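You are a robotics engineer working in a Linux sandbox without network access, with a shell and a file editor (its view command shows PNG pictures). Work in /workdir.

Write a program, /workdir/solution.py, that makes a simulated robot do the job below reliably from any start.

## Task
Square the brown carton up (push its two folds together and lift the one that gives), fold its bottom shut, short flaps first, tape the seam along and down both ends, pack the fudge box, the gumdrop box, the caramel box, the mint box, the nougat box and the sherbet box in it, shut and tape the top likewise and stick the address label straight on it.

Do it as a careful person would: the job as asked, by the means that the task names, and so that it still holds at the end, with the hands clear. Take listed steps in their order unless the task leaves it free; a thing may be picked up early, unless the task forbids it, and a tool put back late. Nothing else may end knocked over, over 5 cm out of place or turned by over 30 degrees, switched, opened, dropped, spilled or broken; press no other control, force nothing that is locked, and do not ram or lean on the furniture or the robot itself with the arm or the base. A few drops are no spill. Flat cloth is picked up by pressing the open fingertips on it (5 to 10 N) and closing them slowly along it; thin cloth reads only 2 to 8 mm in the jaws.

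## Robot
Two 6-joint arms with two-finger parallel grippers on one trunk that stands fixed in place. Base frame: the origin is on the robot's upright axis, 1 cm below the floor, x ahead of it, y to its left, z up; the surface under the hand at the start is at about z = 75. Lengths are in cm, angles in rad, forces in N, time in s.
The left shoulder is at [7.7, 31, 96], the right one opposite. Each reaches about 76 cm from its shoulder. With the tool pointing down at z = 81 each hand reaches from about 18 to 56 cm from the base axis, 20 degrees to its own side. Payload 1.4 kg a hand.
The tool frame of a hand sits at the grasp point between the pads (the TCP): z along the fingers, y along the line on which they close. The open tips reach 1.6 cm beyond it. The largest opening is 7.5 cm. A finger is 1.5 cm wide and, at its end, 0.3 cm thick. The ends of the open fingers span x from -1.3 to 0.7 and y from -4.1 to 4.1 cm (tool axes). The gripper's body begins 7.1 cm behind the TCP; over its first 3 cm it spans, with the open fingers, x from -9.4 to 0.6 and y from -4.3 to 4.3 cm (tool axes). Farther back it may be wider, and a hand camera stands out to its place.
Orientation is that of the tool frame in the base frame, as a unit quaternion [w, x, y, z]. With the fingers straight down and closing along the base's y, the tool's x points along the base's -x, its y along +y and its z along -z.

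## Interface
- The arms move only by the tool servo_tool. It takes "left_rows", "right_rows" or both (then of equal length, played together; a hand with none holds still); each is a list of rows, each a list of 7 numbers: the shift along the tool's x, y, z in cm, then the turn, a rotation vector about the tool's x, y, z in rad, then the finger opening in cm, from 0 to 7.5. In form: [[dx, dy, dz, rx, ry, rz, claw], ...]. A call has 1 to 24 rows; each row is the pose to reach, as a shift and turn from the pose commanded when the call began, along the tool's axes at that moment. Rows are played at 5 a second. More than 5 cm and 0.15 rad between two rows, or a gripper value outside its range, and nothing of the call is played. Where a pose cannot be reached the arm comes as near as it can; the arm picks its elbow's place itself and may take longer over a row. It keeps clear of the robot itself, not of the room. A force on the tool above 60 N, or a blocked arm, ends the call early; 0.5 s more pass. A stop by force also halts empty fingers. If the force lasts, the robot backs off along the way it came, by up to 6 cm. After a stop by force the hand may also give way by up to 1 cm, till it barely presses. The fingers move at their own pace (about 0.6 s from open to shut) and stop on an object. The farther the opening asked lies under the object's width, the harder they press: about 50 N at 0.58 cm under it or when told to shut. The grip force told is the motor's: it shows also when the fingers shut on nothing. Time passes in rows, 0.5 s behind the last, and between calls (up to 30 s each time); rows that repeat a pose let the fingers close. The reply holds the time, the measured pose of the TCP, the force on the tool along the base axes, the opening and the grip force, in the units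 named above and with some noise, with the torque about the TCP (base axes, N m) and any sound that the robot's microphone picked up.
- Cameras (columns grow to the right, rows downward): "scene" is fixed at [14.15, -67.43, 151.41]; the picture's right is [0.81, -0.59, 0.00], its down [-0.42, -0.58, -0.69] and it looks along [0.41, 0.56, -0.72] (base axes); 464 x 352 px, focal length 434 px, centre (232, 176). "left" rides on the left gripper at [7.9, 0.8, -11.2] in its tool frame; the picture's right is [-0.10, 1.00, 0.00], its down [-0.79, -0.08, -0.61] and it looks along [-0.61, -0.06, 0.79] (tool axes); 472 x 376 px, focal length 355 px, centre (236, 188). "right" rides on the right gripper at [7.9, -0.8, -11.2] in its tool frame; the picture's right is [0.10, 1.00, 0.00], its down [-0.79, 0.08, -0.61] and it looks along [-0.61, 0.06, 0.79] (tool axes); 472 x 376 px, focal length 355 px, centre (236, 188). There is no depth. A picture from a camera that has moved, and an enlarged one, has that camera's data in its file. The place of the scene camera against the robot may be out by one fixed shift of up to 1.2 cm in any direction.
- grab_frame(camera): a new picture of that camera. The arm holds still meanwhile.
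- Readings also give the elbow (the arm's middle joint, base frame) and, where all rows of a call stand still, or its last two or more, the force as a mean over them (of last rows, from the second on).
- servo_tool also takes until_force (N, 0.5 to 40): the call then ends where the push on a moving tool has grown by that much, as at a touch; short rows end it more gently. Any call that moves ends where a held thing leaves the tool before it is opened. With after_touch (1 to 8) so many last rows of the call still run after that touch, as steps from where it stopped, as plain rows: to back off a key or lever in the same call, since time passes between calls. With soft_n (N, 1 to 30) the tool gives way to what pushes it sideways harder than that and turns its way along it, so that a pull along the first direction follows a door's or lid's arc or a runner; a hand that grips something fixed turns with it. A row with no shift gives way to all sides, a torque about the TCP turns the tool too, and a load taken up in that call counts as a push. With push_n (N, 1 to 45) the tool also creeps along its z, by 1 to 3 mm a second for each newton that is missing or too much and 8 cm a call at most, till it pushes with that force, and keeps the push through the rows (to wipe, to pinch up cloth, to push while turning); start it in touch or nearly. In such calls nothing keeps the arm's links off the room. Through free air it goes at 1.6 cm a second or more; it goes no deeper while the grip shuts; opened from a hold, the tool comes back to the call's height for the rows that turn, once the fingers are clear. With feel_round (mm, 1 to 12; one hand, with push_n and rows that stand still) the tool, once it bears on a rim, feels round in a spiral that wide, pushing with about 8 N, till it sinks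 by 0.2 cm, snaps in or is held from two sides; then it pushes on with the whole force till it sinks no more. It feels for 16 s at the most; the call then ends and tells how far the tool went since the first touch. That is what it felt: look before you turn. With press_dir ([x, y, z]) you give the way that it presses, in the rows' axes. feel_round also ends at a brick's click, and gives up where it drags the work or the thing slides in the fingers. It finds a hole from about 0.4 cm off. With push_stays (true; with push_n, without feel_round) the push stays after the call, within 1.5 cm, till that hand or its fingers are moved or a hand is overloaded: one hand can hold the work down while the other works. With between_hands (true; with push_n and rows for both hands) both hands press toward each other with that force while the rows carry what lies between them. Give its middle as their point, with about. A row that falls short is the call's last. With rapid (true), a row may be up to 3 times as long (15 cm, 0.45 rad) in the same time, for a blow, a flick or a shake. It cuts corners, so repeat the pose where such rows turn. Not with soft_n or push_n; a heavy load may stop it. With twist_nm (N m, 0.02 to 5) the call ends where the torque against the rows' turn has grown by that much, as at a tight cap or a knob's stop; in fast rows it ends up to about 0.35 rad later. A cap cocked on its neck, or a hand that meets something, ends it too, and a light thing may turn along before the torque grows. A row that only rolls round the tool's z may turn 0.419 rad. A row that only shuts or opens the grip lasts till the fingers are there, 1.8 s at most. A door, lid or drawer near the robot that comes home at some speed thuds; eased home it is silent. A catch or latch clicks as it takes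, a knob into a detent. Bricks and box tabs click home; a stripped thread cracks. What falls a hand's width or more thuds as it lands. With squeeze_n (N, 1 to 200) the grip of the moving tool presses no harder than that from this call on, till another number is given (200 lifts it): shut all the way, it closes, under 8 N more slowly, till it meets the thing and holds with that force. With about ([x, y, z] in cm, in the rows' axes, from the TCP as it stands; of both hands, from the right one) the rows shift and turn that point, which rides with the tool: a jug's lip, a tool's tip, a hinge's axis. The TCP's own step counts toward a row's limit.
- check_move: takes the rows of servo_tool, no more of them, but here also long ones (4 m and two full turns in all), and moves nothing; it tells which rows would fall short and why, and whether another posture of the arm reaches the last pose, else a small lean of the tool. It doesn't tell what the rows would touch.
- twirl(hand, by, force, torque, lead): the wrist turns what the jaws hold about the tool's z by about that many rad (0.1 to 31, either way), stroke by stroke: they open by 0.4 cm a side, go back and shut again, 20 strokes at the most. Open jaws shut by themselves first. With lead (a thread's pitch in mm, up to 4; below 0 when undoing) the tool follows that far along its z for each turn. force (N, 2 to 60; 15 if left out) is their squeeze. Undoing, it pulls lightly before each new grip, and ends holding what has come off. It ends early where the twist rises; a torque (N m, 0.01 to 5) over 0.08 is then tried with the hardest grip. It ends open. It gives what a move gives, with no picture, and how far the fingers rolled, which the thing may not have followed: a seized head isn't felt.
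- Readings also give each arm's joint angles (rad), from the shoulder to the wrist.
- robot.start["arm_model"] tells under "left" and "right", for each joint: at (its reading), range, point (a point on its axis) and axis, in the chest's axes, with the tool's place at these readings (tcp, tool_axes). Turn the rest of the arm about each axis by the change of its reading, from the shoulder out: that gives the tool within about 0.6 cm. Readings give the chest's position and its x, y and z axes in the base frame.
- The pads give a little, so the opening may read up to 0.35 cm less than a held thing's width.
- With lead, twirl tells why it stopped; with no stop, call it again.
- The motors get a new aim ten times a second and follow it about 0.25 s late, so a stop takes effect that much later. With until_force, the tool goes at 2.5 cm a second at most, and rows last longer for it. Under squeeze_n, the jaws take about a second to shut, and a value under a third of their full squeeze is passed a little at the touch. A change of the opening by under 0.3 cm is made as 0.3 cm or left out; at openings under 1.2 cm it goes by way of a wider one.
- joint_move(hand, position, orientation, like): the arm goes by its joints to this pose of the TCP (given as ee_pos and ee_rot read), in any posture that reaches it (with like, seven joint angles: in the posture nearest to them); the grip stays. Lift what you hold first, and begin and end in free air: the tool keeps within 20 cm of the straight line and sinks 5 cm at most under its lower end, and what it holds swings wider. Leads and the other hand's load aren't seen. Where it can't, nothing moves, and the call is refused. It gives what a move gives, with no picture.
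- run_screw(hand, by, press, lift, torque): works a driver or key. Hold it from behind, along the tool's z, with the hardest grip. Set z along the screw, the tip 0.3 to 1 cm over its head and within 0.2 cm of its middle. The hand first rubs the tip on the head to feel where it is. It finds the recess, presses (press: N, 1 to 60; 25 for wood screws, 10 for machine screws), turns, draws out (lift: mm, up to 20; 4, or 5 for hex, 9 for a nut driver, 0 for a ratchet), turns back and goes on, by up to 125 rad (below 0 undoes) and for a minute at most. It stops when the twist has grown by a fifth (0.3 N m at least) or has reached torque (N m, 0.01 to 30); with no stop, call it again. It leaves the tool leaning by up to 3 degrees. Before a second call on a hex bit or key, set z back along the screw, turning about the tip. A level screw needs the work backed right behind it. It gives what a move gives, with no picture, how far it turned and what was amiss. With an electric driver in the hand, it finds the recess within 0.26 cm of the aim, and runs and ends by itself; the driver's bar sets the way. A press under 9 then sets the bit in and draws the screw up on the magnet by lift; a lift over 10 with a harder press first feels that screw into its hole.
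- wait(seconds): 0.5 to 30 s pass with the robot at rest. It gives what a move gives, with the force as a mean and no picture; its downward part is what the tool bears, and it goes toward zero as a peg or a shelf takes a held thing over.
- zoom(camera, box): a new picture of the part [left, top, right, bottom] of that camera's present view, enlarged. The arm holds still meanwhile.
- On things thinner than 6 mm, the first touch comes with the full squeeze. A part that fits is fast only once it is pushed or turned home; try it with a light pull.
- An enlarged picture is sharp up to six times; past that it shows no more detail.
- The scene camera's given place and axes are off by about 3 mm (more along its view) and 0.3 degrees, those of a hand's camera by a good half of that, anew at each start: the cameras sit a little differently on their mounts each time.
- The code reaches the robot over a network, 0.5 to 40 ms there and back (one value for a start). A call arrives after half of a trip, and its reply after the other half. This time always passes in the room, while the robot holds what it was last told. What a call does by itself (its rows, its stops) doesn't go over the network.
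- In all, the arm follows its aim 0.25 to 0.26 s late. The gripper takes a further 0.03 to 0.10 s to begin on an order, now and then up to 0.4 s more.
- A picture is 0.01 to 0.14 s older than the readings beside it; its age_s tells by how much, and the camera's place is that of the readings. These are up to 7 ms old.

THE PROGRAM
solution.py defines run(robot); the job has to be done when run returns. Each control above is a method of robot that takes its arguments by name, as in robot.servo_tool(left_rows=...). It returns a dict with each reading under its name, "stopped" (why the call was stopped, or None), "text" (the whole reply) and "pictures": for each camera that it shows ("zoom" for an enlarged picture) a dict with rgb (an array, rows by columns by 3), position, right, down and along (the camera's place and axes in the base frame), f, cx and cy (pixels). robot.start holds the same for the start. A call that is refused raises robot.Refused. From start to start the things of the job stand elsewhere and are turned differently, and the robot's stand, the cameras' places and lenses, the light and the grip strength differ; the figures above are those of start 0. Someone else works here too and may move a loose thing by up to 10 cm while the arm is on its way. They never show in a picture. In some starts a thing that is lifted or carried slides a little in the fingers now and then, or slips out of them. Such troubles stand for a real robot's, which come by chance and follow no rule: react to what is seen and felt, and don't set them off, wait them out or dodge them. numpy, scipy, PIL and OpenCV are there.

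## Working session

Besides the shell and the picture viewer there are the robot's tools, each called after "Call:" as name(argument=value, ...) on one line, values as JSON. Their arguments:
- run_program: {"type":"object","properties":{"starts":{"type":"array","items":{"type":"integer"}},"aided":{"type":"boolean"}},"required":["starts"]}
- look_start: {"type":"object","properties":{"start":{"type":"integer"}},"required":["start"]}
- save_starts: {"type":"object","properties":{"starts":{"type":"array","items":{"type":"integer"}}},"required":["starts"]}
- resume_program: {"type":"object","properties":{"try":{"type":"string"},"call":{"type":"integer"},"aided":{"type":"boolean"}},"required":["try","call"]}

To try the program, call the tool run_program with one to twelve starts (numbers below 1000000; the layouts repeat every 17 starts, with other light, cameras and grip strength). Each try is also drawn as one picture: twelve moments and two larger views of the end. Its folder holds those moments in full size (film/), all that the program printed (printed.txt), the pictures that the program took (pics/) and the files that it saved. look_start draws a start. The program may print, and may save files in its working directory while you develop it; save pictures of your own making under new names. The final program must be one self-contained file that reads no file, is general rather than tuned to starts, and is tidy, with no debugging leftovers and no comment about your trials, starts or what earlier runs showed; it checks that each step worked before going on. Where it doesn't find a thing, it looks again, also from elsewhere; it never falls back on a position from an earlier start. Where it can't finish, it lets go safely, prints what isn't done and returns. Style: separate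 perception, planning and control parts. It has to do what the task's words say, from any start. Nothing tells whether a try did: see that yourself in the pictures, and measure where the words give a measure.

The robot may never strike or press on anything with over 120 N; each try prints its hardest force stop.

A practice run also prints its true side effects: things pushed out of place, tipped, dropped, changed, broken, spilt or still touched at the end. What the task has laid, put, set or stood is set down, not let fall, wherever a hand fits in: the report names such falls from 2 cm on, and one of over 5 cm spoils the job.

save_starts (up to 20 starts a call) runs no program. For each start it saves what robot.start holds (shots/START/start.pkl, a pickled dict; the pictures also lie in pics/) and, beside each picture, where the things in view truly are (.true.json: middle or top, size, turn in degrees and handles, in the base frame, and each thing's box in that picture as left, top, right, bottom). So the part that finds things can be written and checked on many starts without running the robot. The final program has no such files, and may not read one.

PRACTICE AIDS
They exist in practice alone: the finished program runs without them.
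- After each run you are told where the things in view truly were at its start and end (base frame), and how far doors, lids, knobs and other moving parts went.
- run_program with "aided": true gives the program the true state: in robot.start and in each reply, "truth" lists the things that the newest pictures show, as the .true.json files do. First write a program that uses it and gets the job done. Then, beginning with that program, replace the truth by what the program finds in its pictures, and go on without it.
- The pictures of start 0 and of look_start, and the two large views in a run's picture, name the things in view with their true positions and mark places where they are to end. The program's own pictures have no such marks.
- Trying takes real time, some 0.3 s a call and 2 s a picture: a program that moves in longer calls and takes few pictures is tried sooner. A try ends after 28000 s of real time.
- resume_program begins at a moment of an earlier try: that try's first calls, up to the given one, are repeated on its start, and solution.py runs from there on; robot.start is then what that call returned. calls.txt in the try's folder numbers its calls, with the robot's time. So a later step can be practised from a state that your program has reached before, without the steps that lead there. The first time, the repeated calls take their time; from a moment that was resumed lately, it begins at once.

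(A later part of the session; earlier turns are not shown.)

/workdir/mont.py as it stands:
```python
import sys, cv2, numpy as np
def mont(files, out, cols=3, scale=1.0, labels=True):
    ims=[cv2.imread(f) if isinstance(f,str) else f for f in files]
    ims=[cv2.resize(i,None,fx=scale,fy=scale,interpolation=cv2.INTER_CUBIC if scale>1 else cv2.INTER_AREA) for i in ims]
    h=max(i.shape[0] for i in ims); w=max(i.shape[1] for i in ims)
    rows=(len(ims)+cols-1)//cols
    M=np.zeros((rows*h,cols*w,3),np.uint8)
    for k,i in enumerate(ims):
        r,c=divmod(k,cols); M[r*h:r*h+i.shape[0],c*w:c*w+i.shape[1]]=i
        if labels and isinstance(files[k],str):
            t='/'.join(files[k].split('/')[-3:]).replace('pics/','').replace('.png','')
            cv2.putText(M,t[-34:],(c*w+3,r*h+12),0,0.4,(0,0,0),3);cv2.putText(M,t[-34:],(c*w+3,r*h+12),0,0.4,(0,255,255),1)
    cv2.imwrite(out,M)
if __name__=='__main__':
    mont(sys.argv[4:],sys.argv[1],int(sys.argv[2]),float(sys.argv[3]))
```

Call:
run_program(starts=[246,250,254,255,256,257,258,259,260,261,262,264])

```text
start 246: the program ran to its end; ended at 2476 s after 1440 calls; force stops 0; side effects: none; picture: runs/131_start246/film.png
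truly, at the start (base frame, cm): brown carton middle [37.6, -18.5, 75.0], turned -105.0 degrees; fudge box middle [23.4, 3.3, 76.7], turned 134.0 degrees; brown carton inside top [33.3, -17.4, 83.7], turned -105.0 degrees; gumdrop box middle [29.7, 22.9, 76.4], turned -74.0 degrees; caramel box middle [46.5, 6.9, 76.6], turned 166.0 degrees; mint box middle [59.2, -0.8, 76.0], turned 99.0 degrees; nougat box middle [60.5, -10.2, 76.4], turned -6.0 degrees; sherbet box middle [32.9, 12.5, 76.5], turned 89.0 degrees; address label middle [58.2, -50.6, 82.4], turned -132.0 degrees; brown carton front bottom flap middle [28.5, -16.1, 75.0], turned to 0.0 degrees (shut 90.0, open 0.0); brown carton back wall middle [33.1, -34.9, 76.0], turned to 178.0 degrees (shut 90.0, open 0.0); brown carton back bottom flap middle [24.1, -32.5, 76.0], turned to 0.0 degrees (shut 90.0, open 0.0); brown carton left wall middle [38.5, -15.1, 75.7], turned to 2.0 degrees (shut 90.0, open 0.0); brown carton left bottom flap middle [29.8, -12.8, 75.7], turned to 0.0 degrees (shut 90.0, open 0.0); brown carton right wall middle [32.2, -38.3, 75.3], turned to 2.0 degrees (shut 90.0, open 0.0); brown carton front top flap middle [46.6, -21.0, 75.0], turned to 0.0 degrees (shut 90.0, open 0.0)
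truly, at the end (base frame, cm): brown carton middle [49.2, 0.2, 80.1], turned -38.0 degrees; address label middle [41.8, -10.1, 85.3], turned -126.0 degrees
truly, parts that move: brown carton front bottom flap turns from 90 (shut) to 0 (open) degrees: 0 at the start, -6.8 to 90.6 on the way, 90 at the end; brown carton back wall turns from 90 (shut) to 0 (open) degrees: 178 at the start, 45 to 178 on the way, 90.4 at the end; brown carton back bottom flap turns from 90 (shut) to 0 (open) degrees: 0 at the start, -22.3 to 90.6 on the way, 90 at the end; brown carton left wall turns from 90 (shut) to 0 (open) degrees: 2 at the start, 2 to 107.5 on the way, 89.6 at the end; brown carton left bottom flap turns from 90 (shut) to 0 (open) degrees: 0 at the start, -0.2 to 160.9 on the way, 89.7 at the end; brown carton right wall turns from 90 (shut) to 0 (open) degrees: 2 at the start, 2 to 135 on the way, 89.6 at the end; brown carton front top flap turns from 90 (shut) to 0 (open) degrees: 0 at the start, -14.7 to 90.5 on the way, 89.5 at the end; brown carton right bottom flap turns from 90 (shut) to 0 (open) degrees: -0 at the start, -0.1 to 156.3 on the way, 89.7 at the end
Trying again: a finger has come down on the nougat box
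Trying again: a move was cut short (stopped in row 7 (left hand): the held thing left the tool; the commanded pose is now the measured one)
The carton is packed, taped and labelled.

start 250: the program ran to its end; ended at 2260 s after 1249 calls; force stops 0; side effects: none; picture: runs/131_start250/film.png
truly, at the start (base frame, cm): brown carton middle [34.1, -14.7, 74.4], turned -96.0 degrees; fudge box middle [34.0, 10.4, 75.9], turned 105.0 degrees; brown carton inside top [29.7, -14.2, 83.1], turned -96.0 degrees; gumdrop box middle [49.0, 21.6, 75.6], turned -122.0 degrees; caramel box middle [59.3, -8.4, 75.8], turned -159.0 degrees; mint box middle [60.1, 9.9, 75.3], turned -52.0 degrees; nougat box middle [27.5, 20.9, 75.6], turned 156.0 degrees; sherbet box middle [51.2, 4.9, 75.7], turned 179.0 degrees; address label middle [48.0, -51.9, 81.7], turned -96.0 degrees; brown carton back wall middle [32.2, -31.5, 75.4], turned to 178.0 degrees (shut 90.0, open 0.0); brown carton back top flap middle [41.5, -32.6, 75.4], turned to 0.0 degrees (shut 90.0, open 0.0); brown carton back bottom flap middle [22.9, -30.5, 75.4], turned to 0.0 degrees (shut 90.0, open 0.0); brown carton left wall middle [34.5, -11.2, 75.1], turned to 2.0 degrees (shut 90.0, open 0.0); brown carton front top flap middle [43.5, -15.7, 74.4], turned to 0.0 degrees (shut 90.0, open 0.0); brown carton front bottom flap middle [24.8, -13.6, 74.4], turned to 0.0 degrees (shut 90.0, open 0.0); brown carton left top flap middle [43.5, -12.2, 75.1], turned to 0.0 degrees (shut 90.0, open 0.0)
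truly, at the end (base frame, cm): brown carton middle [49.5, -1.8, 79.4], turned -41.0 degrees; address label middle [47.1, -6.2, 84.7], turned 48.0 degrees
truly, parts that move: brown carton back wall turns from 90 (shut) to 0 (open) degrees: 178 at the start, 45 to 178 on the way, 91.2 at the end; brown carton back top flap turns from 90 (shut) to 0 (open) degrees: 0 at the start, -19.6 to 90.3 on the way, 90.1 at the end; brown carton back bottom flap turns from 90 (shut) to 0 (open) degrees: 0 at the start, -22.6 to 90.5 on the way, 90 at the end; brown carton left wall turns from 90 (shut) to 0 (open) degrees: 2 at the start, 2 to 109.2 on the way, 88.8 at the end; brown carton front top flap turns from 90 (shut) to 0 (open) degrees: 0 at the start, -15.4 to 90.4 on the way, 90 at the end; brown carton front bottom flap turns from 90 (shut) to 0 (open) degrees: 0 at the start, -3.6 to 90.4 on the way, 90 at the end; brown carton left top flap turns from 90 (shut) to 0 (open) degrees: 0 at the start, -33.8 to 154.4 on the way, 92.4 at the end; brown carton left bottom flap turns from 90 (shut) to 0 (open) degrees: 0 at the start, -0.4 to 157.3 on the way, 89.7 at the end
The carton is packed, taped and labelled.

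start 254: the program ran to its end; ended at 2232 s after 1265 calls; force stops 0; side effects: none; picture: runs/131_start254/film.png
truly, at the start (base frame, cm): brown carton middle [40.2, -1.2, 73.9], turned -80.0 degrees; fudge box middle [34.8, 20.0, 75.5], turned -2.0 degrees; brown carton inside top [35.8, -1.9, 82.6], turned -80.0 degrees; gumdrop box middle [50.8, 34.1, 75.2], turned -110.0 degrees; caramel box middle [60.0, 11.3, 75.4], turned -106.0 degrees; mint box middle [45.3, 17.8, 74.9], turned -117.0 degrees; nougat box middle [57.4, 23.6, 75.2], turned -157.0 degrees; sherbet box middle [64.0, -6.2, 75.3], turned 159.0 degrees; address label middle [65.3, -45.4, 81.3], turned -66.0 degrees; brown carton back bottom flap middle [33.9, -19.5, 74.9], turned to 0.0 degrees (shut 90.0, open 0.0); brown carton front bottom flap middle [31.0, -2.8, 73.9], turned to 0.0 degrees (shut 90.0, open 0.0); brown carton left bottom flap middle [30.8, 0.8, 74.6], turned to 0.0 degrees (shut 90.0, open 0.0); brown carton back wall middle [43.1, -17.9, 74.9], turned to 178.0 degrees (shut 90.0, open 0.0); brown carton left wall middle [39.6, 2.3, 74.6], turned to 2.0 degrees (shut 90.0, open 0.0); brown carton left top flap middle [48.5, 3.8, 74.6], turned to 0.0 degrees (shut 90.0, open 0.0); brown carton back top flap middle [52.4, -16.3, 74.9], turned to 0.0 degrees (shut 90.0, open 0.0)
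truly, at the end (base frame, cm): brown carton middle [50.2, 0.0, 79.0], turned -39.0 degrees; address label middle [42.0, -10.1, 84.2], turned 52.0 degrees
truly, parts that move: brown carton back bottom flap turns from 90 (shut) to 0 (open) degrees: 0 at the start, -21.8 to 90.6 on the way, 90 at the end; brown carton front bottom flap turns from 90 (shut) to 0 (open) degrees: 0 at the start, -19.6 to 90.5 on the way, 90 at the end; brown carton left bottom flap turns from 90 (shut) to 0 (open) degrees: 0 at the start, -0.4 to 160 on the way, 89.7 at the end; brown carton back wall turns from 90 (shut) to 0 (open) degrees: 178 at the start, 45 to 178 on the way, 91.2 at the end; brown carton left wall turns from 90 (shut) to 0 (open) degrees: 2 at the start, 2 to 106.7 on the way, 88.8 at the end; brown carton left top flap turns from 90 (shut) to 0 (open) degrees: 0 at the start, -32.8 to 154.7 on the way, 92.4 at the end; brown carton back top flap turns from 90 (shut) to 0 (open) degrees: 0 at the start, -17.4 to 90.3 on the way, 90.3 at the end; brown carton front top flap turns from 90 (shut) to 0 (open) degrees: 0 at the start, -19.2 to 90.4 on the way, 89.6 at the end
The carton is packed, taped and labelled.

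start 255: the program ran to its end; ended at 1274 s after 728 calls; force stops 0; side effects: none; picture: runs/131_start255/film.png
truly, at the start (base frame, cm): fudge box middle [38.7, 12.8, 76.7], turned -3.0 degrees; brown carton inside top [42.6, -12.9, 83.8], turned -98.0 degrees; gumdrop box middle [43.8, 29.8, 76.4], turned -14.0 degrees; caramel box middle [67.9, 15.6, 76.6], turned -75.0 degrees; mint box middle [53.1, 19.8, 76.1], turned 42.0 degrees; nougat box middle [74.0, -3.4, 76.4], turned -162.0 degrees; sherbet box middle [66.1, 30.1, 76.5], turned 49.0 degrees; address label middle [63.0, -40.9, 82.5], turned -94.0 degrees; brown carton front bottom flap middle [37.8, -12.2, 75.1], turned to 0.0 degrees (shut 90.0, open 0.0); brown carton left bottom flap middle [38.6, -8.8, 75.8], turned to 0.0 degrees (shut 90.0, open 0.0); brown carton back bottom flap middle [35.5, -29.1, 76.1], turned to 0.0 degrees (shut 90.0, open 0.0); brown carton left wall middle [47.5, -10.0, 75.8], turned to 2.0 degrees (shut 90.0, open 0.0); brown carton right bottom flap middle [35.4, -32.6, 75.4], turned to -0.0 degrees (shut 90.0, open 0.0); brown carton back wall middle [44.8, -30.3, 76.1], turned to 178.0 degrees (shut 90.0, open 0.0); brown carton right wall middle [44.3, -33.8, 75.4], turned to 2.0 degrees (shut 90.0, open 0.0); brown carton left top flap middle [56.4, -11.2, 75.8], turned to 0.0 degrees (shut 90.0, open 0.0)
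truly, at the end (base frame, cm): brown carton middle [81.0, -2.6, 80.2], turned -79.0 degrees; fudge box middle [47.5, 47.4, 76.7], turned 114.0 degrees; gumdrop box middle [43.8, 29.8, 76.4], turned -14.0 degrees; caramel box middle [52.3, 38.6, 76.6], turned -78.0 degrees; mint box middle [38.4, 42.9, 76.1], turned 113.0 degrees; nougat box middle [53.2, 28.0, 76.4], turned -93.0 degrees; sherbet box middle [36.4, 32.6, 76.5], turned 74.0 degrees; address label middle [63.0, -40.9, 82.5], turned -94.0 degrees
truly, parts that move: brown carton front bottom flap turns from 90 (shut) to 0 (open) degrees: 0 at the start, -8.3 to 90.5 on the way, 90.4 at the end; brown carton left bottom flap turns from 90 (shut) to 0 (open) degrees: 0 at the start, -1.3 to 157.5 on the way, 92 at the end; brown carton back bottom flap turns from 90 (shut) to 0 (open) degrees: 0 at the start, -20.2 to 90.6 on the way, 90.4 at the end; brown carton left wall turns from 90 (shut) to 0 (open) degrees: 2 at the start, 2 to 111.6 on the way, 89 at the end; brown carton right bottom flap turns from 90 (shut) to 0 (open) degrees: -0 at the start, -0.2 to 159.3 on the way, 94.8 at the end; brown carton back wall turns from 90 (shut) to 0 (open) degrees: 178 at the start, 45 to 178 on the way, 91 at the end; brown carton right wall turns from 90 (shut) to 0 (open) degrees: 2 at the start, 2 to 135 on the way, 89 at the end; brown carton left top flap turns from 90 (shut) to 0 (open) degrees: 0 at the start, -0.1 to 0.7 on the way, 0.7 at the end
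Trying again: the caramel box has been moved
Stopped, as it did not work in several tries. Not done: stand it on its bottom; spread the top flaps; pack the fudge box; pack the gumdrop box; pack the caramel box; pack the mint box; pack the nougat box; pack the sherbet box; fold the short top flaps; fold the long top flaps; tape the top; stick the label on; put the tape gun back; take the hands clear

start 256: the program ran to its end; ended at 2405 s after 1409 calls; force stops 0; side effects: none; picture: runs/131_start256/film.png
truly, at the start (base frame, cm): brown carton middle [46.5, -4.1, 74.3], turned -95.0 degrees; fudge box middle [42.2, 34.6, 75.9], turned 44.0 degrees; brown carton inside top [42.1, -3.7, 83.0], turned -95.0 degrees; gumdrop box middle [64.3, 24.8, 75.6], turned 28.0 degrees; caramel box middle [53.7, 21.0, 75.8], turned -161.0 degrees; mint box middle [40.2, 19.8, 75.3], turned 95.0 degrees; nougat box middle [65.6, -2.1, 75.6], turned 171.0 degrees; sherbet box middle [74.4, 9.6, 75.7], turned -69.0 degrees; address label middle [61.4, -41.0, 81.7], turned -95.0 degrees; brown carton back bottom flap middle [35.7, -20.2, 75.3], turned to 0.0 degrees (shut 90.0, open 0.0); brown carton front bottom flap middle [37.2, -3.3, 74.3], turned to 0.0 degrees (shut 90.0, open 0.0); brown carton left bottom flap middle [37.8, 0.2, 75.0], turned to 0.0 degrees (shut 90.0, open 0.0); brown carton back wall middle [45.0, -21.0, 75.3], turned to 178.0 degrees (shut 90.0, open 0.0); brown carton left wall middle [46.8, -0.6, 75.0], turned to 2.0 degrees (shut 90.0, open 0.0); brown carton back top flap middle [54.4, -21.8, 75.3], turned to 0.0 degrees (shut 90.0, open 0.0); brown carton front top flap middle [55.8, -4.9, 74.3], turned to 0.0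 degrees (shut 90.0, open 0.0)
truly, at the end (base frame, cm): brown carton middle [49.9, -1.2, 79.4], turned -38.0 degrees; address label middle [46.9, -5.1, 84.7], turned 54.0 degrees
truly, parts that move: brown carton back bottom flap turns from 90 (shut) to 0 (open) degrees: 0 at the start, 0 to 90.2 on the way, 90 at the end; brown carton front bottom flap turns from 90 (shut) to 0 (open) degrees: 0 at the start, 0 to 90.2 on the way, 90 at the end; brown carton left bottom flap turns from 90 (shut) to 0 (open) degrees: 0 at the start, 0 to 89.9 on the way, 89.7 at the end; brown carton back wall turns from 90 (shut) to 0 (open) degrees: 178 at the start, 91.3 to 178 on the way, 91.3 at the end; brown carton left wall turns from 90 (shut) to 0 (open) degrees: 2 at the start, 2 to 88.7 on the way, 88.7 at the end; brown carton back top flap turns from 90 (shut) to 0 (open) degrees: 0 at the start, 0 to 90.3 on the way, 90 at the end; brown carton front top flap turns from 90 (shut) to 0 (open) degrees: 0 at the start, -5.8 to 90.3 on the way, 90 at the end; brown carton left top flap turns from 90 (shut) to 0 (open) degrees: 0 at the start, -15.8 to 153.9 on the way, 91.8 at the end
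Trying again: a move was cut short (stopped in row 22 (left hand): the held thing left the tool; the commanded pose is now the measured one)
Trying again: a move was cut short (stopped in row 4 (left hand): the held thing left the tool; the commanded pose is now the measured one)
Trying again: something lies where the sherbet box is to go
The carton is packed, taped and labelled.

start 257: the program ran to its end; ended at 2277 s after 1306 calls; force stops 0; side effects: none; picture: runs/131_start257/film.png
truly, at the start (base frame, cm): brown carton middle [34.9, -5.5, 74.8], turned -104.0 degrees; brown carton inside top [30.6, -4.4, 83.5], turned -104.0 degrees; gumdrop box middle [36.8, 18.5, 76.0], turned 158.0 degrees; caramel box middle [48.8, 10.9, 76.2], turned -96.0 degrees; mint box middle [46.9, 25.0, 75.7], turned -162.0 degrees; nougat box middle [25.4, 38.9, 76.0], turned -77.0 degrees; sherbet box middle [44.4, 35.3, 76.1], turned 137.0 degrees; address label middle [54.3, -30.1, 82.1], turned -94.0 degrees; brown carton left bottom flap middle [27.0, 0.1, 75.5], turned to 0.0 degrees (shut 90.0, open 0.0); brown carton front bottom flap middle [25.8, -3.2, 74.8], turned to 0.0 degrees (shut 90.0, open 0.0); brown carton left wall middle [35.8, -2.1, 75.5], turned to 2.0 degrees (shut 90.0, open 0.0); brown carton back bottom flap middle [21.7, -19.7, 75.8], turned to 0.0 degrees (shut 90.0, open 0.0); brown carton left top flap middle [44.5, -4.3, 75.5], turned to 0.0 degrees (shut 90.0, open 0.0); brown carton back wall middle [30.8, -21.9, 75.8], turned to 178.0 degrees (shut 90.0, open 0.0); brown carton front top flap middle [44.0, -7.8, 74.8], turned to 0.0 degrees (shut 90.0, open 0.0); brown carton back top flap middle [39.9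, -24.2, 75.8], turned to 0.0 degrees (shut 90.0, open 0.0)
truly, at the end (base frame, cm): brown carton middle [48.1, 5.5, 79.8], turned -38.0 degrees; address label middle [45.5, 0.9, 85.1], turned -128.0 degrees
truly, parts that move: brown carton left bottom flap turns from 90 (shut) to 0 (open) degrees: 0 at the start, -1.5 to 159.8 on the way, 89.7 at the end; brown carton front bottom flap turns from 90 (shut) to 0 (open) degrees: 0 at the start, -15.7 to 90.5 on the way, 90 at the end; brown carton left wall turns from 90 (shut) to 0 (open) degrees: 2 at the start, 2 to 108.7 on the way, 88.6 at the end; brown carton back bottom flap turns from 90 (shut) to 0 (open) degrees: 0 at the start, -19.9 to 90.6 on the way, 90 at the end; brown carton left top flap turns from 90 (shut) to 0 (open) degrees: 0 at the start, -34 to 159.5 on the way, 95.5 at the end; brown carton back wall turns from 90 (shut) to 0 (open) degrees: 178 at the start, 45 to 178 on the way, 91.4 at the end; brown carton front top flap turns from 90 (shut) to 0 (open) degrees: 0 at the start, -15.1 to 90.5 on the way, 90 at the end; brown carton back top flap turns from 90 (shut) to 0 (open) degrees: 0 at the start, 0 to 90.3 on the way, 90 at the end
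Trying again: the gumdrop box has been moved
The carton is packed, taped and labelled.

start 258: the program ran to its end; ended at 2172 s after 1189 calls; force stops 0; side effects: none; picture: runs/131_start258/film.png
truly, at the start (base frame, cm): fudge box middle [40.7, 34.8, 76.5], turned 86.0 degrees; brown carton inside top [45.2, 17.6, 83.7], turned -86.0 degrees; gumdrop box middle [27.9, 14.9, 76.2], turned -171.0 degrees; caramel box middle [46.1, 46.8, 76.4], turned -153.0 degrees; mint box middle [56.2, 37.7, 75.9], turned 46.0 degrees; nougat box middle [30.0, 36.3, 76.2], turned -84.0 degrees; sherbet box middle [57.1, 48.2, 76.3], turned -173.0 degrees; address label middle [69.7, -22.1, 82.3], turned -104.0 degrees; brown carton back bottom flap middle [41.6, 0.3, 76.0], turned to 0.0 degrees (shut 90.0, open 0.0); brown carton right bottom flap middle [42.2, -3.1, 75.3], turned to -0.0 degrees (shut 90.0, open 0.0); brown carton front bottom flap middle [40.3, 17.3, 75.0], turned to 0.0 degrees (shut 90.0, open 0.0); brown carton back wall middle [50.9, 1.0, 76.0], turned to 178.0 degrees (shut 90.0, open 0.0); brown carton left bottom flap middle [40.4, 20.8, 75.7], turned to 0.0 degrees (shut 90.0, open 0.0); brown carton left wall middle [49.4, 21.5, 75.7], turned to 2.0 degrees (shut 90.0, open 0.0); brown carton back top flap middle [60.3, 1.7, 76.0], turned to 0.0 degrees (shut 90.0, open 0.0); red tape gun middle [47.4, -31.0, 77.7], turned 13.0 degrees
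truly, at the end (base frame, cm): brown carton middle [48.8, -3.4, 80.0], turned -40.0 degrees; address label middle [40.7, -13.5, 85.3], turned -131.0 degrees
truly, parts that move: brown carton back bottom flap turns from 90 (shut) to 0 (open) degrees: 0 at the start, -25.1 to 90.4 on the way, 90 at the end; brown carton right bottom flap turns from 90 (shut) to 0 (open) degrees: -0 at the start, -0.1 to 159.6 on the way, 89.7 at the end; brown carton front bottom flap turns from 90 (shut) to 0 (open) degrees: 0 at the start, -3.2 to 90.4 on the way, 90 at the end; brown carton back wall turns from 90 (shut) to 0 (open) degrees: 178 at the start, 45 to 178 on the way, 91.7 at the end; brown carton left bottom flap turns from 90 (shut) to 0 (open) degrees: 0 at the start, -0.4 to 159.5 on the way, 89.7 at the end; brown carton left wall turns from 90 (shut) to 0 (open) degrees: 2 at the start, 2 to 133 on the way, 88.3 at the end; brown carton back top flap turns from 90 (shut) to 0 (open) degrees: 0 at the start, -0.9 to 90.3 on the way, 90.2 at the end; brown carton left top flap turns from 90 (shut) to 0 (open) degrees: 0 at the start, -32.8 to 154.5 on the way, 93.7 at the end
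The carton is packed, taped and labelled.

start 259: the program ran to its end; ended at 2493 s after 1412 calls; force stops 0; side effects: none; picture: runs/131_start259/film.png
truly, at the start (base frame, cm): brown carton middle [40.3, -9.7, 74.9], turned -92.0 degrees; fudge box middle [31.1, 8.1, 76.5], turned 19.0 degrees; brown carton inside top [35.8, -9.5, 83.5], turned -92.0 degrees; gumdrop box middle [43.0, 9.1, 76.1], turned -100.0 degrees; caramel box middle [63.5, -10.9, 76.4], turned -90.0 degrees; mint box middle [44.9, 27.9, 75.8], turned -153.0 degrees; nougat box middle [60.0, 2.7, 76.1], turned 16.0 degrees; sherbet box middle [55.2, 23.7, 76.3], turned 161.0 degrees; address label middle [56.9, -45.9, 82.2], turned -92.0 degrees; brown carton back bottom flap middle [30.2, -26.3, 75.8], turned to 0.0 degrees (shut 90.0, open 0.0); brown carton back wall middle [39.6, -26.7, 75.8], turned to 178.0 degrees (shut 90.0, open 0.0); brown carton right bottom flap middle [30.5, -29.8, 75.2], turned to -0.0 degrees (shut 90.0, open 0.0); brown carton right wall middle [39.5, -30.2, 75.2], turned to 2.0 degrees (shut 90.0, open 0.0); brown carton front bottom flap middle [30.9, -9.3, 74.9], turned to 0.0 degrees (shut 90.0, open 0.0); brown carton left bottom flap middle [31.4, -5.8, 75.6], turned to 0.0 degrees (shut 90.0, open 0.0); brown carton left wall middle [40.4, -6.2, 75.6], turned to 2.0 degrees (shut 90.0, open 0.0)
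truly, at the end (base frame, cm): brown carton middle [47.7, -0.2, 79.9], turned -40.0 degrees; address label middle [44.9, -3.8, 85.2], turned 52.0 degrees
truly, parts that move: brown carton back bottom flap turns from 90 (shut) to 0 (open) degrees: 0 at the start, -23.8 to 90.5 on the way, 90 at the end; brown carton back wall turns from 90 (shut) to 0 (open) degrees: 178 at the start, 45 to 178 on the way, 91.6 at the end; brown carton right bottom flap turns from 90 (shut) to 0 (open) degrees: -0 at the start, -0.2 to 159.4 on the way, 89.7 at the end; brown carton right wall turns from 90 (shut) to 0 (open) degrees: 2 at the start, 2 to 135 on the way, 88.4 at the end; brown carton front bottom flap turns from 90 (shut) to 0 (open) degrees: 0 at the start, -2.9 to 90.5 on the way, 90 at the end; brown carton left bottom flap turns from 90 (shut) to 0 (open) degrees: 0 at the start, 0 to 162.2 on the way, 89.7 at the end; brown carton left wall turns from 90 (shut) to 0 (open) degrees: 2 at the start, 2 to 130.2 on the way, 88.4 at the end; brown carton left top flap turns from 90 (shut) to 0 (open) degrees: 0 at the start, -32.9 to 156.4 on the way, 93.9 at the end
Trying again: the sherbet box has been moved
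The carton is packed, taped and labelled.

start 260: the program ran to its end; ended at 2396 s after 1358 calls; force stops 0; side effects: none; picture: runs/131_start260/film.png
truly, at the start (base frame, cm): brown carton middle [40.7, -2.2, 73.2], turned -99.0 degrees; fudge box middle [30.1, 22.3, 74.8], turned -6.0 degrees; brown carton inside top [36.3, -1.5, 81.9], turned -99.0 degrees; gumdrop box middle [50.8, 30.2, 74.5], turned 107.0 degrees; caramel box middle [59.4, 40.3, 74.7], turned -50.0 degrees; mint box middle [41.8, 18.7, 74.2], turned 125.0 degrees; nougat box middle [55.7, 12.1, 74.5], turned -103.0 degrees; sherbet box middle [64.6, 26.7, 74.6], turned -10.0 degrees; address label middle [59.1, -38.4, 80.5], turned -84.0 degrees; brown carton front bottom flap middle [31.4, -0.7, 73.2], turned to 0.0 degrees (shut 90.0, open 0.0); brown carton left bottom flap middle [32.4, 2.7, 73.9], turned to 0.0 degrees (shut 90.0, open 0.0); brown carton back bottom flap middle [28.7, -17.4, 74.2], turned to 0.0 degrees (shut 90.0, open 0.0); brown carton left wall middle [41.2, 1.3, 73.9], turned to 2.0 degrees (shut 90.0, open 0.0); brown carton back wall middle [37.9, -19.0, 74.2], turned to 178.0 degrees (shut 90.0, open 0.0); brown carton right bottom flap middle [28.5, -21.0, 73.5], turned to -0.0 degrees (shut 90.0, open 0.0); brown carton right wall middle [37.4, -22.5, 73.5], turned to 2.0 degrees (shut 90.0, open 0.0)
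truly, at the end (base frame, cm): brown carton middle [49.1, 2.4, 78.3], turned -30.0 degrees; address label middle [42.9, -8.7, 83.5], turned 60.0 degrees
truly, parts that move: brown carton front bottom flap turns from 90 (shut) to 0 (open) degrees: 0 at the start, -2.7 to 90.4 on the way, 90 at the end; brown carton left bottom flap turns from 90 (shut) to 0 (open) degrees: 0 at the start, -0.5 to 155.8 on the way, 89.7 at the end; brown carton back bottom flap turns from 90 (shut) to 0 (open) degrees: 0 at the start, -25.5 to 90.4 on the way, 90 at the end; brown carton left wall turns from 90 (shut) to 0 (open) degrees: 2 at the start, 2 to 134.8 on the way, 89.6 at the end; brown carton back wall turns from 90 (shut) to 0 (open) degrees: 178 at the start, 45 to 178 on the way, 90.4 at the end; brown carton right bottom flap turns from 90 (shut) to 0 (open) degrees: -0 at the start, -0.1 to 156.9 on the way, 89.7 at the end; brown carton right wall turns from 90 (shut) to 0 (open) degrees: 2 at the start, 2 to 135 on the way, 89.6 at the end; brown carton left top flap turns from 90 (shut) to 0 (open) degrees: 0 at the start, -34 to 135.3 on the way, 90 at the end
Trying again: the fingers do not meet the fudge box
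The carton is packed, taped and labelled.

start 261: the program ran to its end; ended at 2288 s after 1302 calls; force stops 0; side effects: none; picture: runs/131_start261/film.png
truly, at the start (base frame, cm): brown carton middle [45.2, -4.4, 74.2], turned -111.0 degrees; fudge box middle [27.3, 17.7, 75.6], turned -115.0 degrees; brown carton inside top [41.0, -2.8, 82.8], turned -111.0 degrees; gumdrop box middle [29.5, 27.8, 75.3], turned -112.0 degrees; caramel box middle [41.0, 22.1, 75.5], turned -98.0 degrees; mint box middle [63.0, 19.7, 75.0], turned -176.0 degrees; nougat box middle [50.8, 17.8, 75.3], turned -84.0 degrees; sherbet box middle [41.2, 35.2, 75.4], turned 2.0 degrees; address label middle [64.1, -36.0, 81.5], turned -113.0 degrees; brown carton back bottom flap middle [30.4, -16.9, 75.1], turned to 0.0 degrees (shut 90.0, open 0.0); brown carton front bottom flap middle [36.4, -1.0, 74.2], turned to 0.0 degrees (shut 90.0, open 0.0); brown carton left bottom flap middle [38.0, 2.1, 74.8], turned to 0.0 degrees (shut 90.0, open 0.0); brown carton back wall middle [39.2, -20.3, 75.1], turned to 178.0 degrees (shut 90.0, open 0.0); brown carton left wall middle [46.4, -1.1, 74.8], turned to 2.0 degrees (shut 90.0, open 0.0); brown carton back top flap middle [47.9, -23.6, 75.1], turned to 0.0 degrees (shut 90.0, open 0.0); brown carton front top flap middle [54.0, -7.7, 74.2], turned to 0.0 degrees (shut 90.0, open 0.0)
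truly, at the end (base frame, cm): brown carton middle [52.1, -0.2, 79.2], turned -39.0 degrees; address label middle [44.6, -10.3, 84.5], turned -130.0 degrees
truly, parts that move: brown carton back bottom flap turns from 90 (shut) to 0 (open) degrees: 0 at the start, -23.6 to 90.4 on the way, 90 at the end; brown carton front bottom flap turns from 90 (shut) to 0 (open) degrees: 0 at the start, -3 to 90.4 on the way, 90 at the end; brown carton left bottom flap turns from 90 (shut) to 0 (open) degrees: 0 at the start, 0 to 161.9 on the way, 89.7 at the end; brown carton back wall turns from 90 (shut) to 0 (open) degrees: 178 at the start, 45 to 178 on the way, 91.3 at the end; brown carton left wall turns from 90 (shut) to 0 (open) degrees: 2 at the start, 2 to 130.6 on the way, 88.7 at the end; brown carton back top flap turns from 90 (shut) to 0 (open) degrees: 0 at the start, 0 to 90.3 on the way, 90.2 at the end; brown carton front top flap turns from 90 (shut) to 0 (open) degrees: 0 at the start, -24.6 to 90.3 on the way, 89.6 at the end; brown carton left top flap turns from 90 (shut) to 0 (open) degrees: 0 at the start, -34 to 152.3 on the way, 91.3 at the end
The carton is packed, taped and labelled.

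start 262: the program ran to its end; ended at 2233 s after 1250 calls; force stops 0; side effects: none; picture: runs/131_start262/film.png
truly, at the start (base frame, cm): brown carton middle [28.9, -15.3, 74.8], turned -89.0 degrees; fudge box middle [22.8, 5.4, 76.4], turned -159.0 degrees; brown carton inside top [24.5, -15.4, 83.5], turned -89.0 degrees; caramel box middle [33.2, 12.0, 76.3], turned 81.0 degrees; mint box middle [51.0, -12.5, 75.8], turned 180.0 degrees; nougat box middle [58.4, 13.0, 76.1], turned 2.0 degrees; sherbet box middle [39.7, 26.7, 76.2], turned 22.0 degrees; address label middle [49.4, -45.4, 82.2], turned -94.0 degrees; brown carton back wall middle [29.2, -32.3, 75.8], turned to 178.0 degrees (shut 90.0, open 0.0); brown carton back top flap middle [38.6, -32.2, 75.8], turned to 0.0 degrees (shut 90.0, open 0.0); brown carton front top flap middle [38.3, -15.2, 74.8], turned to 0.0 degrees (shut 90.0, open 0.0); brown carton left wall middle [28.9, -11.8, 75.5], turned to 2.0 degrees (shut 90.0, open 0.0); brown carton back bottom flap middle [19.8, -32.5, 75.8], turned to 0.0 degrees (shut 90.0, open 0.0); brown carton left top flap middle [37.9, -11.7, 75.5], turned to 0.0 degrees (shut 90.0, open 0.0); brown carton front bottom flap middle [19.6, -15.5, 74.8], turned to 0.0 degrees (shut 90.0, open 0.0); brown carton left bottom flap middle [19.9, -12.0, 75.5], turned to 0.0 degrees (shut 90.0, open 0.0)
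truly, at the end (base frame, cm): brown carton middle [48.1, -1.0, 79.9], turned -39.0 degrees; address label middle [45.6, -4.6, 85.1], turned 50.0 degrees
truly, parts that move: brown carton back wall turns from 90 (shut) to 0 (open) degrees: 178 at the start, 45 to 178 on the way, 91.1 at the end; brown carton back top flap turns from 90 (shut) to 0 (open) degrees: 0 at the start, -2 to 90.3 on the way, 90 at the end; brown carton front top flap turns from 90 (shut) to 0 (open) degrees: 0 at the start, -15.7 to 90.4 on the way, 90 at the end; brown carton left wall turns from 90 (shut) to 0 (open) degrees: 2 at the start, 2 to 105.9 on the way, 88.9 at the end; brown carton back bottom flap turns from 90 (shut) to 0 (open) degrees: 0 at the start, -17.9 to 90.5 on the way, 90 at the end; brown carton left top flap turns from 90 (shut) to 0 (open) degrees: 0 at the start, -33.1 to 156.1 on the way, 93.6 at the end; brown carton front bottom flap turns from 90 (shut) to 0 (open) degrees: 0 at the start, -3.3 to 90.5 on the way, 90 at the end; brown carton left bottom flap turns from 90 (shut) to 0 (open) degrees: 0 at the start, -2.6 to 162.4 on the way, 89.7 at the end
Trying again: the tape gun does not hang as it should
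The carton is packed, taped and labelled.

start 264: the program ran to its end; ended at 2800 s after 1605 calls; force stops 0; side effects: none; picture: runs/131_start264/film.png
truly, at the start (base frame, cm): brown carton middle [47.4, -7.9, 73.6], turned -95.0 degrees; fudge box middle [37.1, 10.5, 75.2], turned 0.0 degrees; brown carton inside top [43.0, -7.5, 82.3], turned -95.0 degrees; gumdrop box middle [39.6, 21.1, 74.9], turned -3.0 degrees; caramel box middle [49.8, 20.9, 75.1], turned 105.0 degrees; mint box middle [71.9, 11.1, 74.6], turned -58.0 degrees; nougat box middle [51.1, 11.0, 74.9], turned 88.0 degrees; sherbet box middle [52.2, 33.8, 75.0], turned -160.0 degrees; address label middle [70.2, -36.0, 81.0], turned -91.0 degrees; brown carton front bottom flap middle [38.1, -7.1, 73.6], turned to 0.0 degrees (shut 90.0, open 0.0); brown carton left bottom flap middle [38.8, -3.6, 74.3], turned to 0.0 degrees (shut 90.0, open 0.0); brown carton back bottom flap middle [36.6, -24.0, 74.6], turned to 0.0 degrees (shut 90.0, open 0.0); brown carton left wall middle [47.7, -4.4, 74.3], turned to 2.0 degrees (shut 90.0, open 0.0); brown carton right bottom flap middle [36.7, -27.5, 73.9], turned to -0.0 degrees (shut 90.0, open 0.0); brown carton back wall middle [46.0, -24.8, 74.6], turned to 178.0 degrees (shut 90.0, open 0.0); brown carton right wall middle [45.7, -28.3, 73.9], turned to 2.0 degrees (shut 90.0, open 0.0)
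truly, at the end (base frame, cm): brown carton middle [50.7, -1.3, 78.7], turned -33.0 degrees; address label middle [44.5, -11.7, 84.0], turned 59.0 degrees
truly, parts that move: brown carton front bottom flap turns from 90 (shut) to 0 (open) degrees: 0 at the start, -20.1 to 90.4 on the way, 90 at the end; brown carton left bottom flap turns from 90 (shut) to 0 (open) degrees: 0 at the start, -0.9 to 156.7 on the way, 89.7 at the end; brown carton back bottom flap turns from 90 (shut) to 0 (open) degrees: 0 at the start, -22.8 to 90.5 on the way, 90 at the end; brown carton left wall turns from 90 (shut) to 0 (open) degrees: 2 at the start, 2 to 124.6 on the way, 89.4 at the end; brown carton right bottom flap turns from 90 (shut) to 0 (open) degrees: -0 at the start, -0.1 to 159.2 on the way, 89.7 at the end; brown carton back wall turns from 90 (shut) to 0 (open) degrees: 178 at the start, 45 to 178 on the way, 90.6 at the end; brown carton right wall turns from 90 (shut) to 0 (open) degrees: 2 at the start, 2 to 135 on the way, 89.4 at the end; brown carton left top flap turns from 90 (shut) to 0 (open) degrees: 0 at the start, -33.8 to 135.9 on the way, 89.9 at the end
The carton is packed, taped and labelled.
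```

```bash
cd /workdir && export PYTHONPATH=$PYTHONPATH:.:tmp OMP_NUM_THREADS=1 OPENBLAS_NUM_THREADS=1; ./show stand_on_bottom lay_on_side roll_carton; grep -n "def " src/j_job.py | sed -n '/square_up/,/fold_short/p' | head -30; ls runs/131_start255/pics | tail -60 | grep png | tr '\n' ' '; tail -90 runs/131_start255/calls.txt | cut -c1-110
```

```text
# j_job.py
    def stand_on_bottom(self):
        self.shape(lambda carton: not carton.lying, lambda: self.tip_upright(self.packing_spot), x=2, y=2, yaw=6, F=8, N=4)
# j_job.py
    def lay_on_side(self):
        standing = self.place.carton
        self.until(lambda: self.place.carton.lying, self.roll_over, lambda: self.eyes.look_at_rolled_carton(standing), tries=4)
473:    def square_up(self):
480:    def take_flap(self, hand, tools):
490:    def tip_upright(self, goal):
509:    def stand_bottom_up(self):
515:    def stand_on_bottom(self):
518:    def take_between_tips(self, plan, goal, squeeze):
532:    def shift_standing(self, plan, goal, squeeze):
544:    def shove(self, ahead):
558:    def bring_toward(self, spot):
577:    def set_on_spot(self, spot):
581:    def roll_over(self):
594:    def lay_on_side(self):
606:    def plan_crease(self, hand, name, carton, room, angle=CREASE):
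614:    def crease(self, hand, name, carton=None, angle=CREASE):
625:    def flare(self, name, limit):
629:        def attempt():
636:    def spread_flaps(self):
641:    def crease_short_flap(self, name):
645:        def attempt():
653:    def crease_held(self, hand, name, held, angle):
665:    def pull_square(self):
681:    def plan_push(self, hand, name, states, rooms, across):
687:    def push_short_flaps(self, left, right, across=0., last_room=None):
705:    def shut_short_flaps(self):
715:    def fold_short_bottom_flaps(self):
631_right.png 639_left.png 640_left.png 681_left.png 684_right.png 685_zoom.png 686_zoom.png 688_left.png 690_right.png 703_left.png 706_right.png 707_zoom.png 709_left.png 712_right.png 713_zoom.png 715_left.png 717_right.png 718_zoom.png 720_left.png 722_right.png 723_zoom.png 740_left.png 742_right.png 743_zoom.png 759_left.png 761_right.png 762_zoom.png 778_left.png 780_right.png 781_zoom.png 639 1090.2 s servo_tool
640 1091.5 s servo_tool
641 1094.1 s servo_tool
642 1099.4 s servo_tool
643 1104.8 s servo_tool
644 1110.1 s servo_tool
645 1113.3 s servo_tool
646 1114.4 s servo_tool
647 1116.0 s servo_tool
648 1116.0 s grab_frame
649 1119.5 s servo_tool
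650 1120.6 s servo_tool
651 1120.6 s grab_frame
652 1120.7 s zoom
653 1124.0 s servo_tool
654 1124.1 s grab_frame
655 1127.2 s servo_tool
656 1130.2 s servo_tool
657 1130.2 s grab_frame
658 1130.3 s zoom
659 1134.9 s servo_tool
660 1134.9 s grab_frame
661 1137.5 s servo_tool
662 1137.5 s grab_frame
663 1137.6 s zoom
664 1140.5 s servo_tool
665 1140.5 s grab_frame
666 1143.1 s servo_tool
667 1143.1 s grab_frame
668 1143.2 s zoom
669 1148.2 s servo_tool
670 1149.1 s servo_tool
671 1152.7 s servo_tool
672 1156.1 s servo_tool
673 1158.8 s servo_tool
674 1160.0 s servo_tool
675 1160.9 s servo_tool
676 1165.2 s servo_tool
677 1169.8 s servo_tool
678 1174.1 s servo_tool
679 1178.4 s servo_tool
680 1179.3 s servo_tool
681 1180.5 s servo_tool
682 1181.8 s servo_tool
683 1182.8 s servo_tool
684 1182.8 s grab_frame
685 1186.0 s servo_tool
686 1186.0 s grab_frame
687 1186.1 s zoom
688 1191.0 s servo_tool
689 1191.9 s servo_tool
690 1194.7 s servo_tool
691 1198.0 s servo_tool
692 1199.2 s servo_tool
693 1200.1 s servo_tool
694 1204.4 s servo_tool
695 1208.8 s servo_tool
696 1213.1 s servo_tool
697 1217.4 s servo_tool
698 1218.5 s servo_tool
699 1219.7 s servo_tool
700 1221.6 s servo_tool
701 1222.5 s servo_tool
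702 1222.6 s grab_frame
703 1225.8 s servo_tool
704 1225.8 s grab_frame
705 1225.8 s zoom
706 1230.7 s servo_tool
707 1231.6 s servo_tool
708 1235.4 s servo_tool
709 1236.2 s joint_move
710 1239.9 s servo_tool
711 1241.1 s servo_tool
712 1242.0 s servo_tool
713 1246.4 s servo_tool
714 1250.7 s servo_tool
715 1255.0 s servo_tool
716 1259.3 s servo_tool
717 1260.4 s servo_tool
718 1261.6 s servo_tool
719 1263.5 s servo_tool
720 1264.9 s servo_tool
721 1264.9 s grab_frame
722 1268.1 s servo_tool
723 1268.1 s grab_frame
724 1268.2 s zoom
725 1270.5 s servo_tool
726 1271.9 s servo_tool
727 1272.6 s servo_tool
728 1273.8 s servo_tool
```

View /workdir/runs/131_start255/film.png

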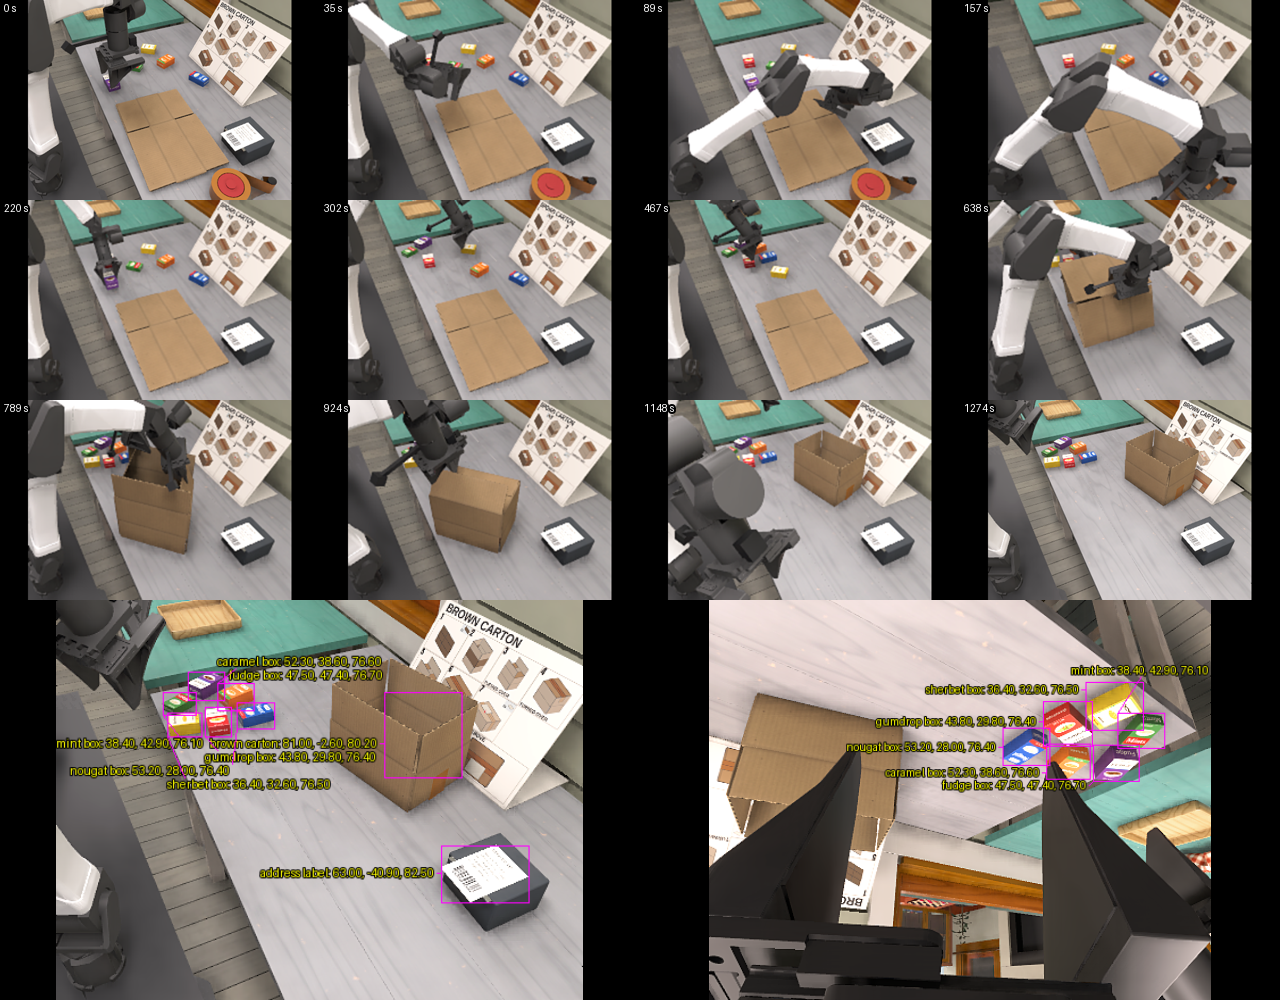

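```bash
cd /workdir && export PYTHONPATH=$PYTHONPATH:.:tmp OMP_NUM_THREADS=1 OPENBLAS_NUM_THREADS=1 && P=runs/131_start255/pics && python3 mont.py tmp/m.png 4 0.7 $P/685_zoom.png $P/703_left.png $P/706_right.png $P/707_zoom.png $P/713_zoom.png $P/718_zoom.png $P/723_zoom.png $P/743_zoom.png; ./show roll_over plan_roll look_at_rolled_carton look_at_carton shape tip_upright bring_toward shove set_on_spot; sed -n 625,652p runs/131_start255/calls.txt | tr '\n' ';'
```

```text
# j_job.py
    def roll_over(self):
        """A quarter turn between two fingertips. If it fails, the card is slippery, and they squeeze harder the next time."""
        with contextlib.suppress(Trouble):
            self.set_on_spot(self.spot)
        goal = plan_rolling_spot(self.place, self.spot)
        squeeze, slip = ((11, 0), (14, 2), (16, 3), (11, 3))[self.tried['roll'] % 4]
        self.tried['roll'] += 1
        paths, aims = self.take_between_tips(functools.partial(plan_roll, slip=slip), goal, squeeze)
        self.hands.move(**{hand: aims[hand][0] for hand in HANDS}, step=0.7)
        self.hands.move(**{hand: aims[hand][1:] for hand in HANDS}, step=0.7)
        self.place.carton = replace(goal, corner=self.place.carton.corner)
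        self.hands.move(**{hand: paths[hand][-2:] for hand in HANDS}, step=0.7)
# g_plans.py
def plan_roll(arm, hand, carton, goal, room, squeeze, slip=0.):
    """Poses of the fingertip on this hand's end wall; the first and last are clear of it.

    The carton is tilted onto its far edge, drawn back, and laid over that edge at the goal. The left
    fingertip grips and turns with it until it is past its balance; the right one is a smooth pivot.
    They begin lower by as much as they may slip up the walls.
    """
    first, last = carton.frame @ shift(y=carton.width / 2 + CARD), goal.frame @ shift(y=-carton.top / 2)
    most, quality = (60, tip_grip) if hand == 'left' else (0, tip_glide)
    frames, rooms = [], []
    for tilt, part, out in [(0, 0, 3), (0, 0, 0.6), (10, 0, 0.6), *((tilt, 1, 0.6) for tilt in (10, 28, 44, 60, 75, 90)), (90, 1, 3)]:
        lift = np.interp(tilt, (10, 28, 44, 60, 90), (0, 0.7, 0.1, 0.1, -0.6))
        motion = blend(first, last, part) @ shift(z=lift) @ rot_x(-tilt) @ inverse(first)
        touch = shift(SIDE[hand] * (carton.end + out), -4, 14 if tilt else 14 - slip)
        frames.append(motion @ carton.frame @ touch @ rot_x(max(0, tilt - most)))
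        rooms.append(room.plus(Block(motion @ block.frame, block.half) for block in carton.blocks()))
    return plan_touch(arm, frames, rooms, -SIDE[hand] * squeeze * X, quality)
# i_eyes.py
    def look_at_rolled_carton(self, standing):
        """Its outline is much the same on its side as bottom up, so the tape has to tell which it is."""
        carton = self.look_at_carton(or_else=[standing], x=3, y=3, yaw=6)
        top = carton.point(0, 0, standing.top)
        views = [*(view for hand in HANDS for view in self.glance(hand, top, (25, 45))), self.close_up(top, 36)]
        if carton.lying == stands_bottom_up(carton, views):
            self.place.carton = carton.rolled()
            self.look_at_carton()
# i_eyes.py
    def look_at_carton(self, hands=HANDS, or_else=(), label=None, **spread):
        """Fit the carton anew; `spread` tells by how much its place and angles may differ from the belief.

        If the belief does not fit, the states `or_else` are tried as well. A `label` on the carton is disregarded.
        """
        belief, views = self.place.carton, []
        middle = belief.faces().reshape(-1, 3).mean(0)
        for wider in (1, 2, 4):
            for hand in hands:
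                views += self.glance(hand, middle, np.add((34, 50), 2 * wider), views)
            shown = views[-4:] + [self.close_up(middle, 44 + 6 * wider)]
            for view in shown if label else ():
                view.hide(label.point(*grid([-4, 0, 4], [-2, 2], label.height)), np.full(6, 3 + wider))
            sightings = [sight_carton(view) for view in shown]
            for expected in (belief, *or_else):
                carton = fit_carton(expected, carton_spread(expected, spread, wider), sightings)
                if carton:
                    self.place.carton = carton
                    return carton
        raise Trouble('the carton is not as it should be')
# j_job.py
    def shape(self, done, act, tries=3, **spread):
        """Work on the carton until it is seen to meet the check; `spread` tells which of its measures may turn out otherwise."""
        def attempt():
            try:
                act()
            except NoWay:
                self.let_go()
                self.make_room()
                raise

        seen = [self.place.carton]
        self.until(lambda: done(self.place.carton), attempt,
                   lambda: seen.append(self.eyes.look_at_carton(or_else=seen[-1:], **spread)), tries)
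# j_job.py
    def tip_upright(self, goal):
        """Take the upper flap that faces the robot, and roll the carton onto its far end."""
        hands, carton = self.hands, self.place.carton
        states = standing_up(carton, goal, 30)
        _, first, *tools, clear = plan_pinch(hands.arm['left'], 'F', states, self.room(carton), 0.03)
        hands.travel('right', ASIDE['right'], self.room())
        hands.grip(left=6)
        bent, straight = (place_of(state.flap_frame('F') @ shift(z=carton.flap - 1.5)) for state in (states[0][1], carton))
        astride = pose(straight - bent) @ first
        hovers = pose(carton.way(*grid([0, 3, -3], [-5, -4, -3], 0))) @ astride
        hands.travel('left', hovers[np.minimum(hands.arm['left'].solve(hovers)[1], 0.05).argmax()], self.room())
        hands.move(left=[astride, first @ shift(y=2 * np.sign(first[2, 1]))], step=1)
        hands.gap['left'] = 2
        hands.move(left=first, step=0.7)
        hands.pinch('left')
        hands.move(left=tools, step=0.7, turn=0.05)
        self.place.carton = replace(carton.moved_to(goal.frame), lying=False)
        hands.unpinch('left', clear)
# j_job.py
    def bring_toward(self, spot):
        """A full carton would skew if it were turned by the middles of its walls, so it is slid and turned separately.

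        Lengthwise it may slip between the fingertips and so stray toward the robot. What it lacks that way is made up by a push.
        """
        carton = self.place.carton
        ahead, across, _ = apply(inverse(carton.frame), spot.place)
        behind = carton.contents and (abs(ahead) > 2 * abs(across) or (carton.x < 39 and ahead > 3))
        with contextlib.suppress(NoWay):
            if carton.is_near(spot, 2, 90) or (behind and not carton.is_near(spot, np.inf, 7)):
                return self.shift_standing(plan_turn, replace(carton, yaw=spot.yaw), 1)
        with contextlib.suppress(NoWay):
            if behind:
                return self.shove(min(ahead, 12))
        if carton.contents:
            part = 1 / max(1, abs(ahead) / 9.5, -carton.way(0, across, 0)[0] / max(3, carton.x - 36))
            spot = carton.moved_to(carton.frame @ shift(part * ahead, part * across))
        return self.shift_standing(plan_slide, spot, 9 if carton.contents else 6)
# j_job.py
    def shove(self, ahead):
        """The soft arm lags by as much as the carton's friction makes it, so its aim is put forward till it has arrived."""
        hands, carton, hand = self.hands, self.place.carton, 'left' if ahead > 0 else 'right'
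        hover, touch, end, clear = plan_shove(hands.arm[hand], carton, ahead, self.room(carton))
        self.hover_alone(hand, hover, 0)
        self.place.carton, trim = carton.moved_to(carton.frame @ shift(ahead)), np.eye(4)
        for part in (*np.linspace(0, 1, int(abs(ahead) / 3) + 2), 1, 1):
            goal = blend(touch, end, part)
            hands.move(**{hand: goal @ trim}, step=0.7)
            if norm(place_of(end - hands.tool(hand))) < 0.5 or norm(place_of(trim)) > 9:
                break
            trim = trim @ inverse(hands.tool(hand)) @ goal
        hands.move(**{hand: hands.tool(hand) @ inverse(end) @ clear}, step=1.2)
# j_job.py
    def set_on_spot(self, spot):
        leeway = iter((*[(2, 3)] * 2, *[(2.5, 4)] * 3, *[(3.5, 5)] * 3, (8, 15)))
        self.shape(lambda carton: carton.is_near(spot, *next(leeway)), lambda: self.bring_toward(spot), 8, x=2, y=2, yaw=5)
625 1067.3 s servo_tool;626 1068.7 s servo_tool;627 1068.7 s grab_frame;628 1072.7 s servo_tool;629 1073.6 s servo_tool;630 1073.6 s grab_frame;631 1073.7 s zoom;632 1074.5 s zoom;633 1076.5 s servo_tool;634 1076.5 s grab_frame;635 1081.3 s servo_tool;636 1081.4 s grab_frame;637 1082.8 s servo_tool;638 1088.0 s servo_tool;639 1090.2 s servo_tool;640 1091.5 s servo_tool;641 1094.1 s servo_tool;642 1099.4 s servo_tool;643 1104.8 s servo_tool;644 1110.1 s servo_tool;645 1113.3 s servo_tool;646 1114.4 s servo_tool;647 1116.0 s servo_tool;648 1116.0 s grab_frame;649 1119.5 s servo_tool;650 1120.6 s servo_tool;651 1120.6 s grab_frame;652 1120.7 s zoom;
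```

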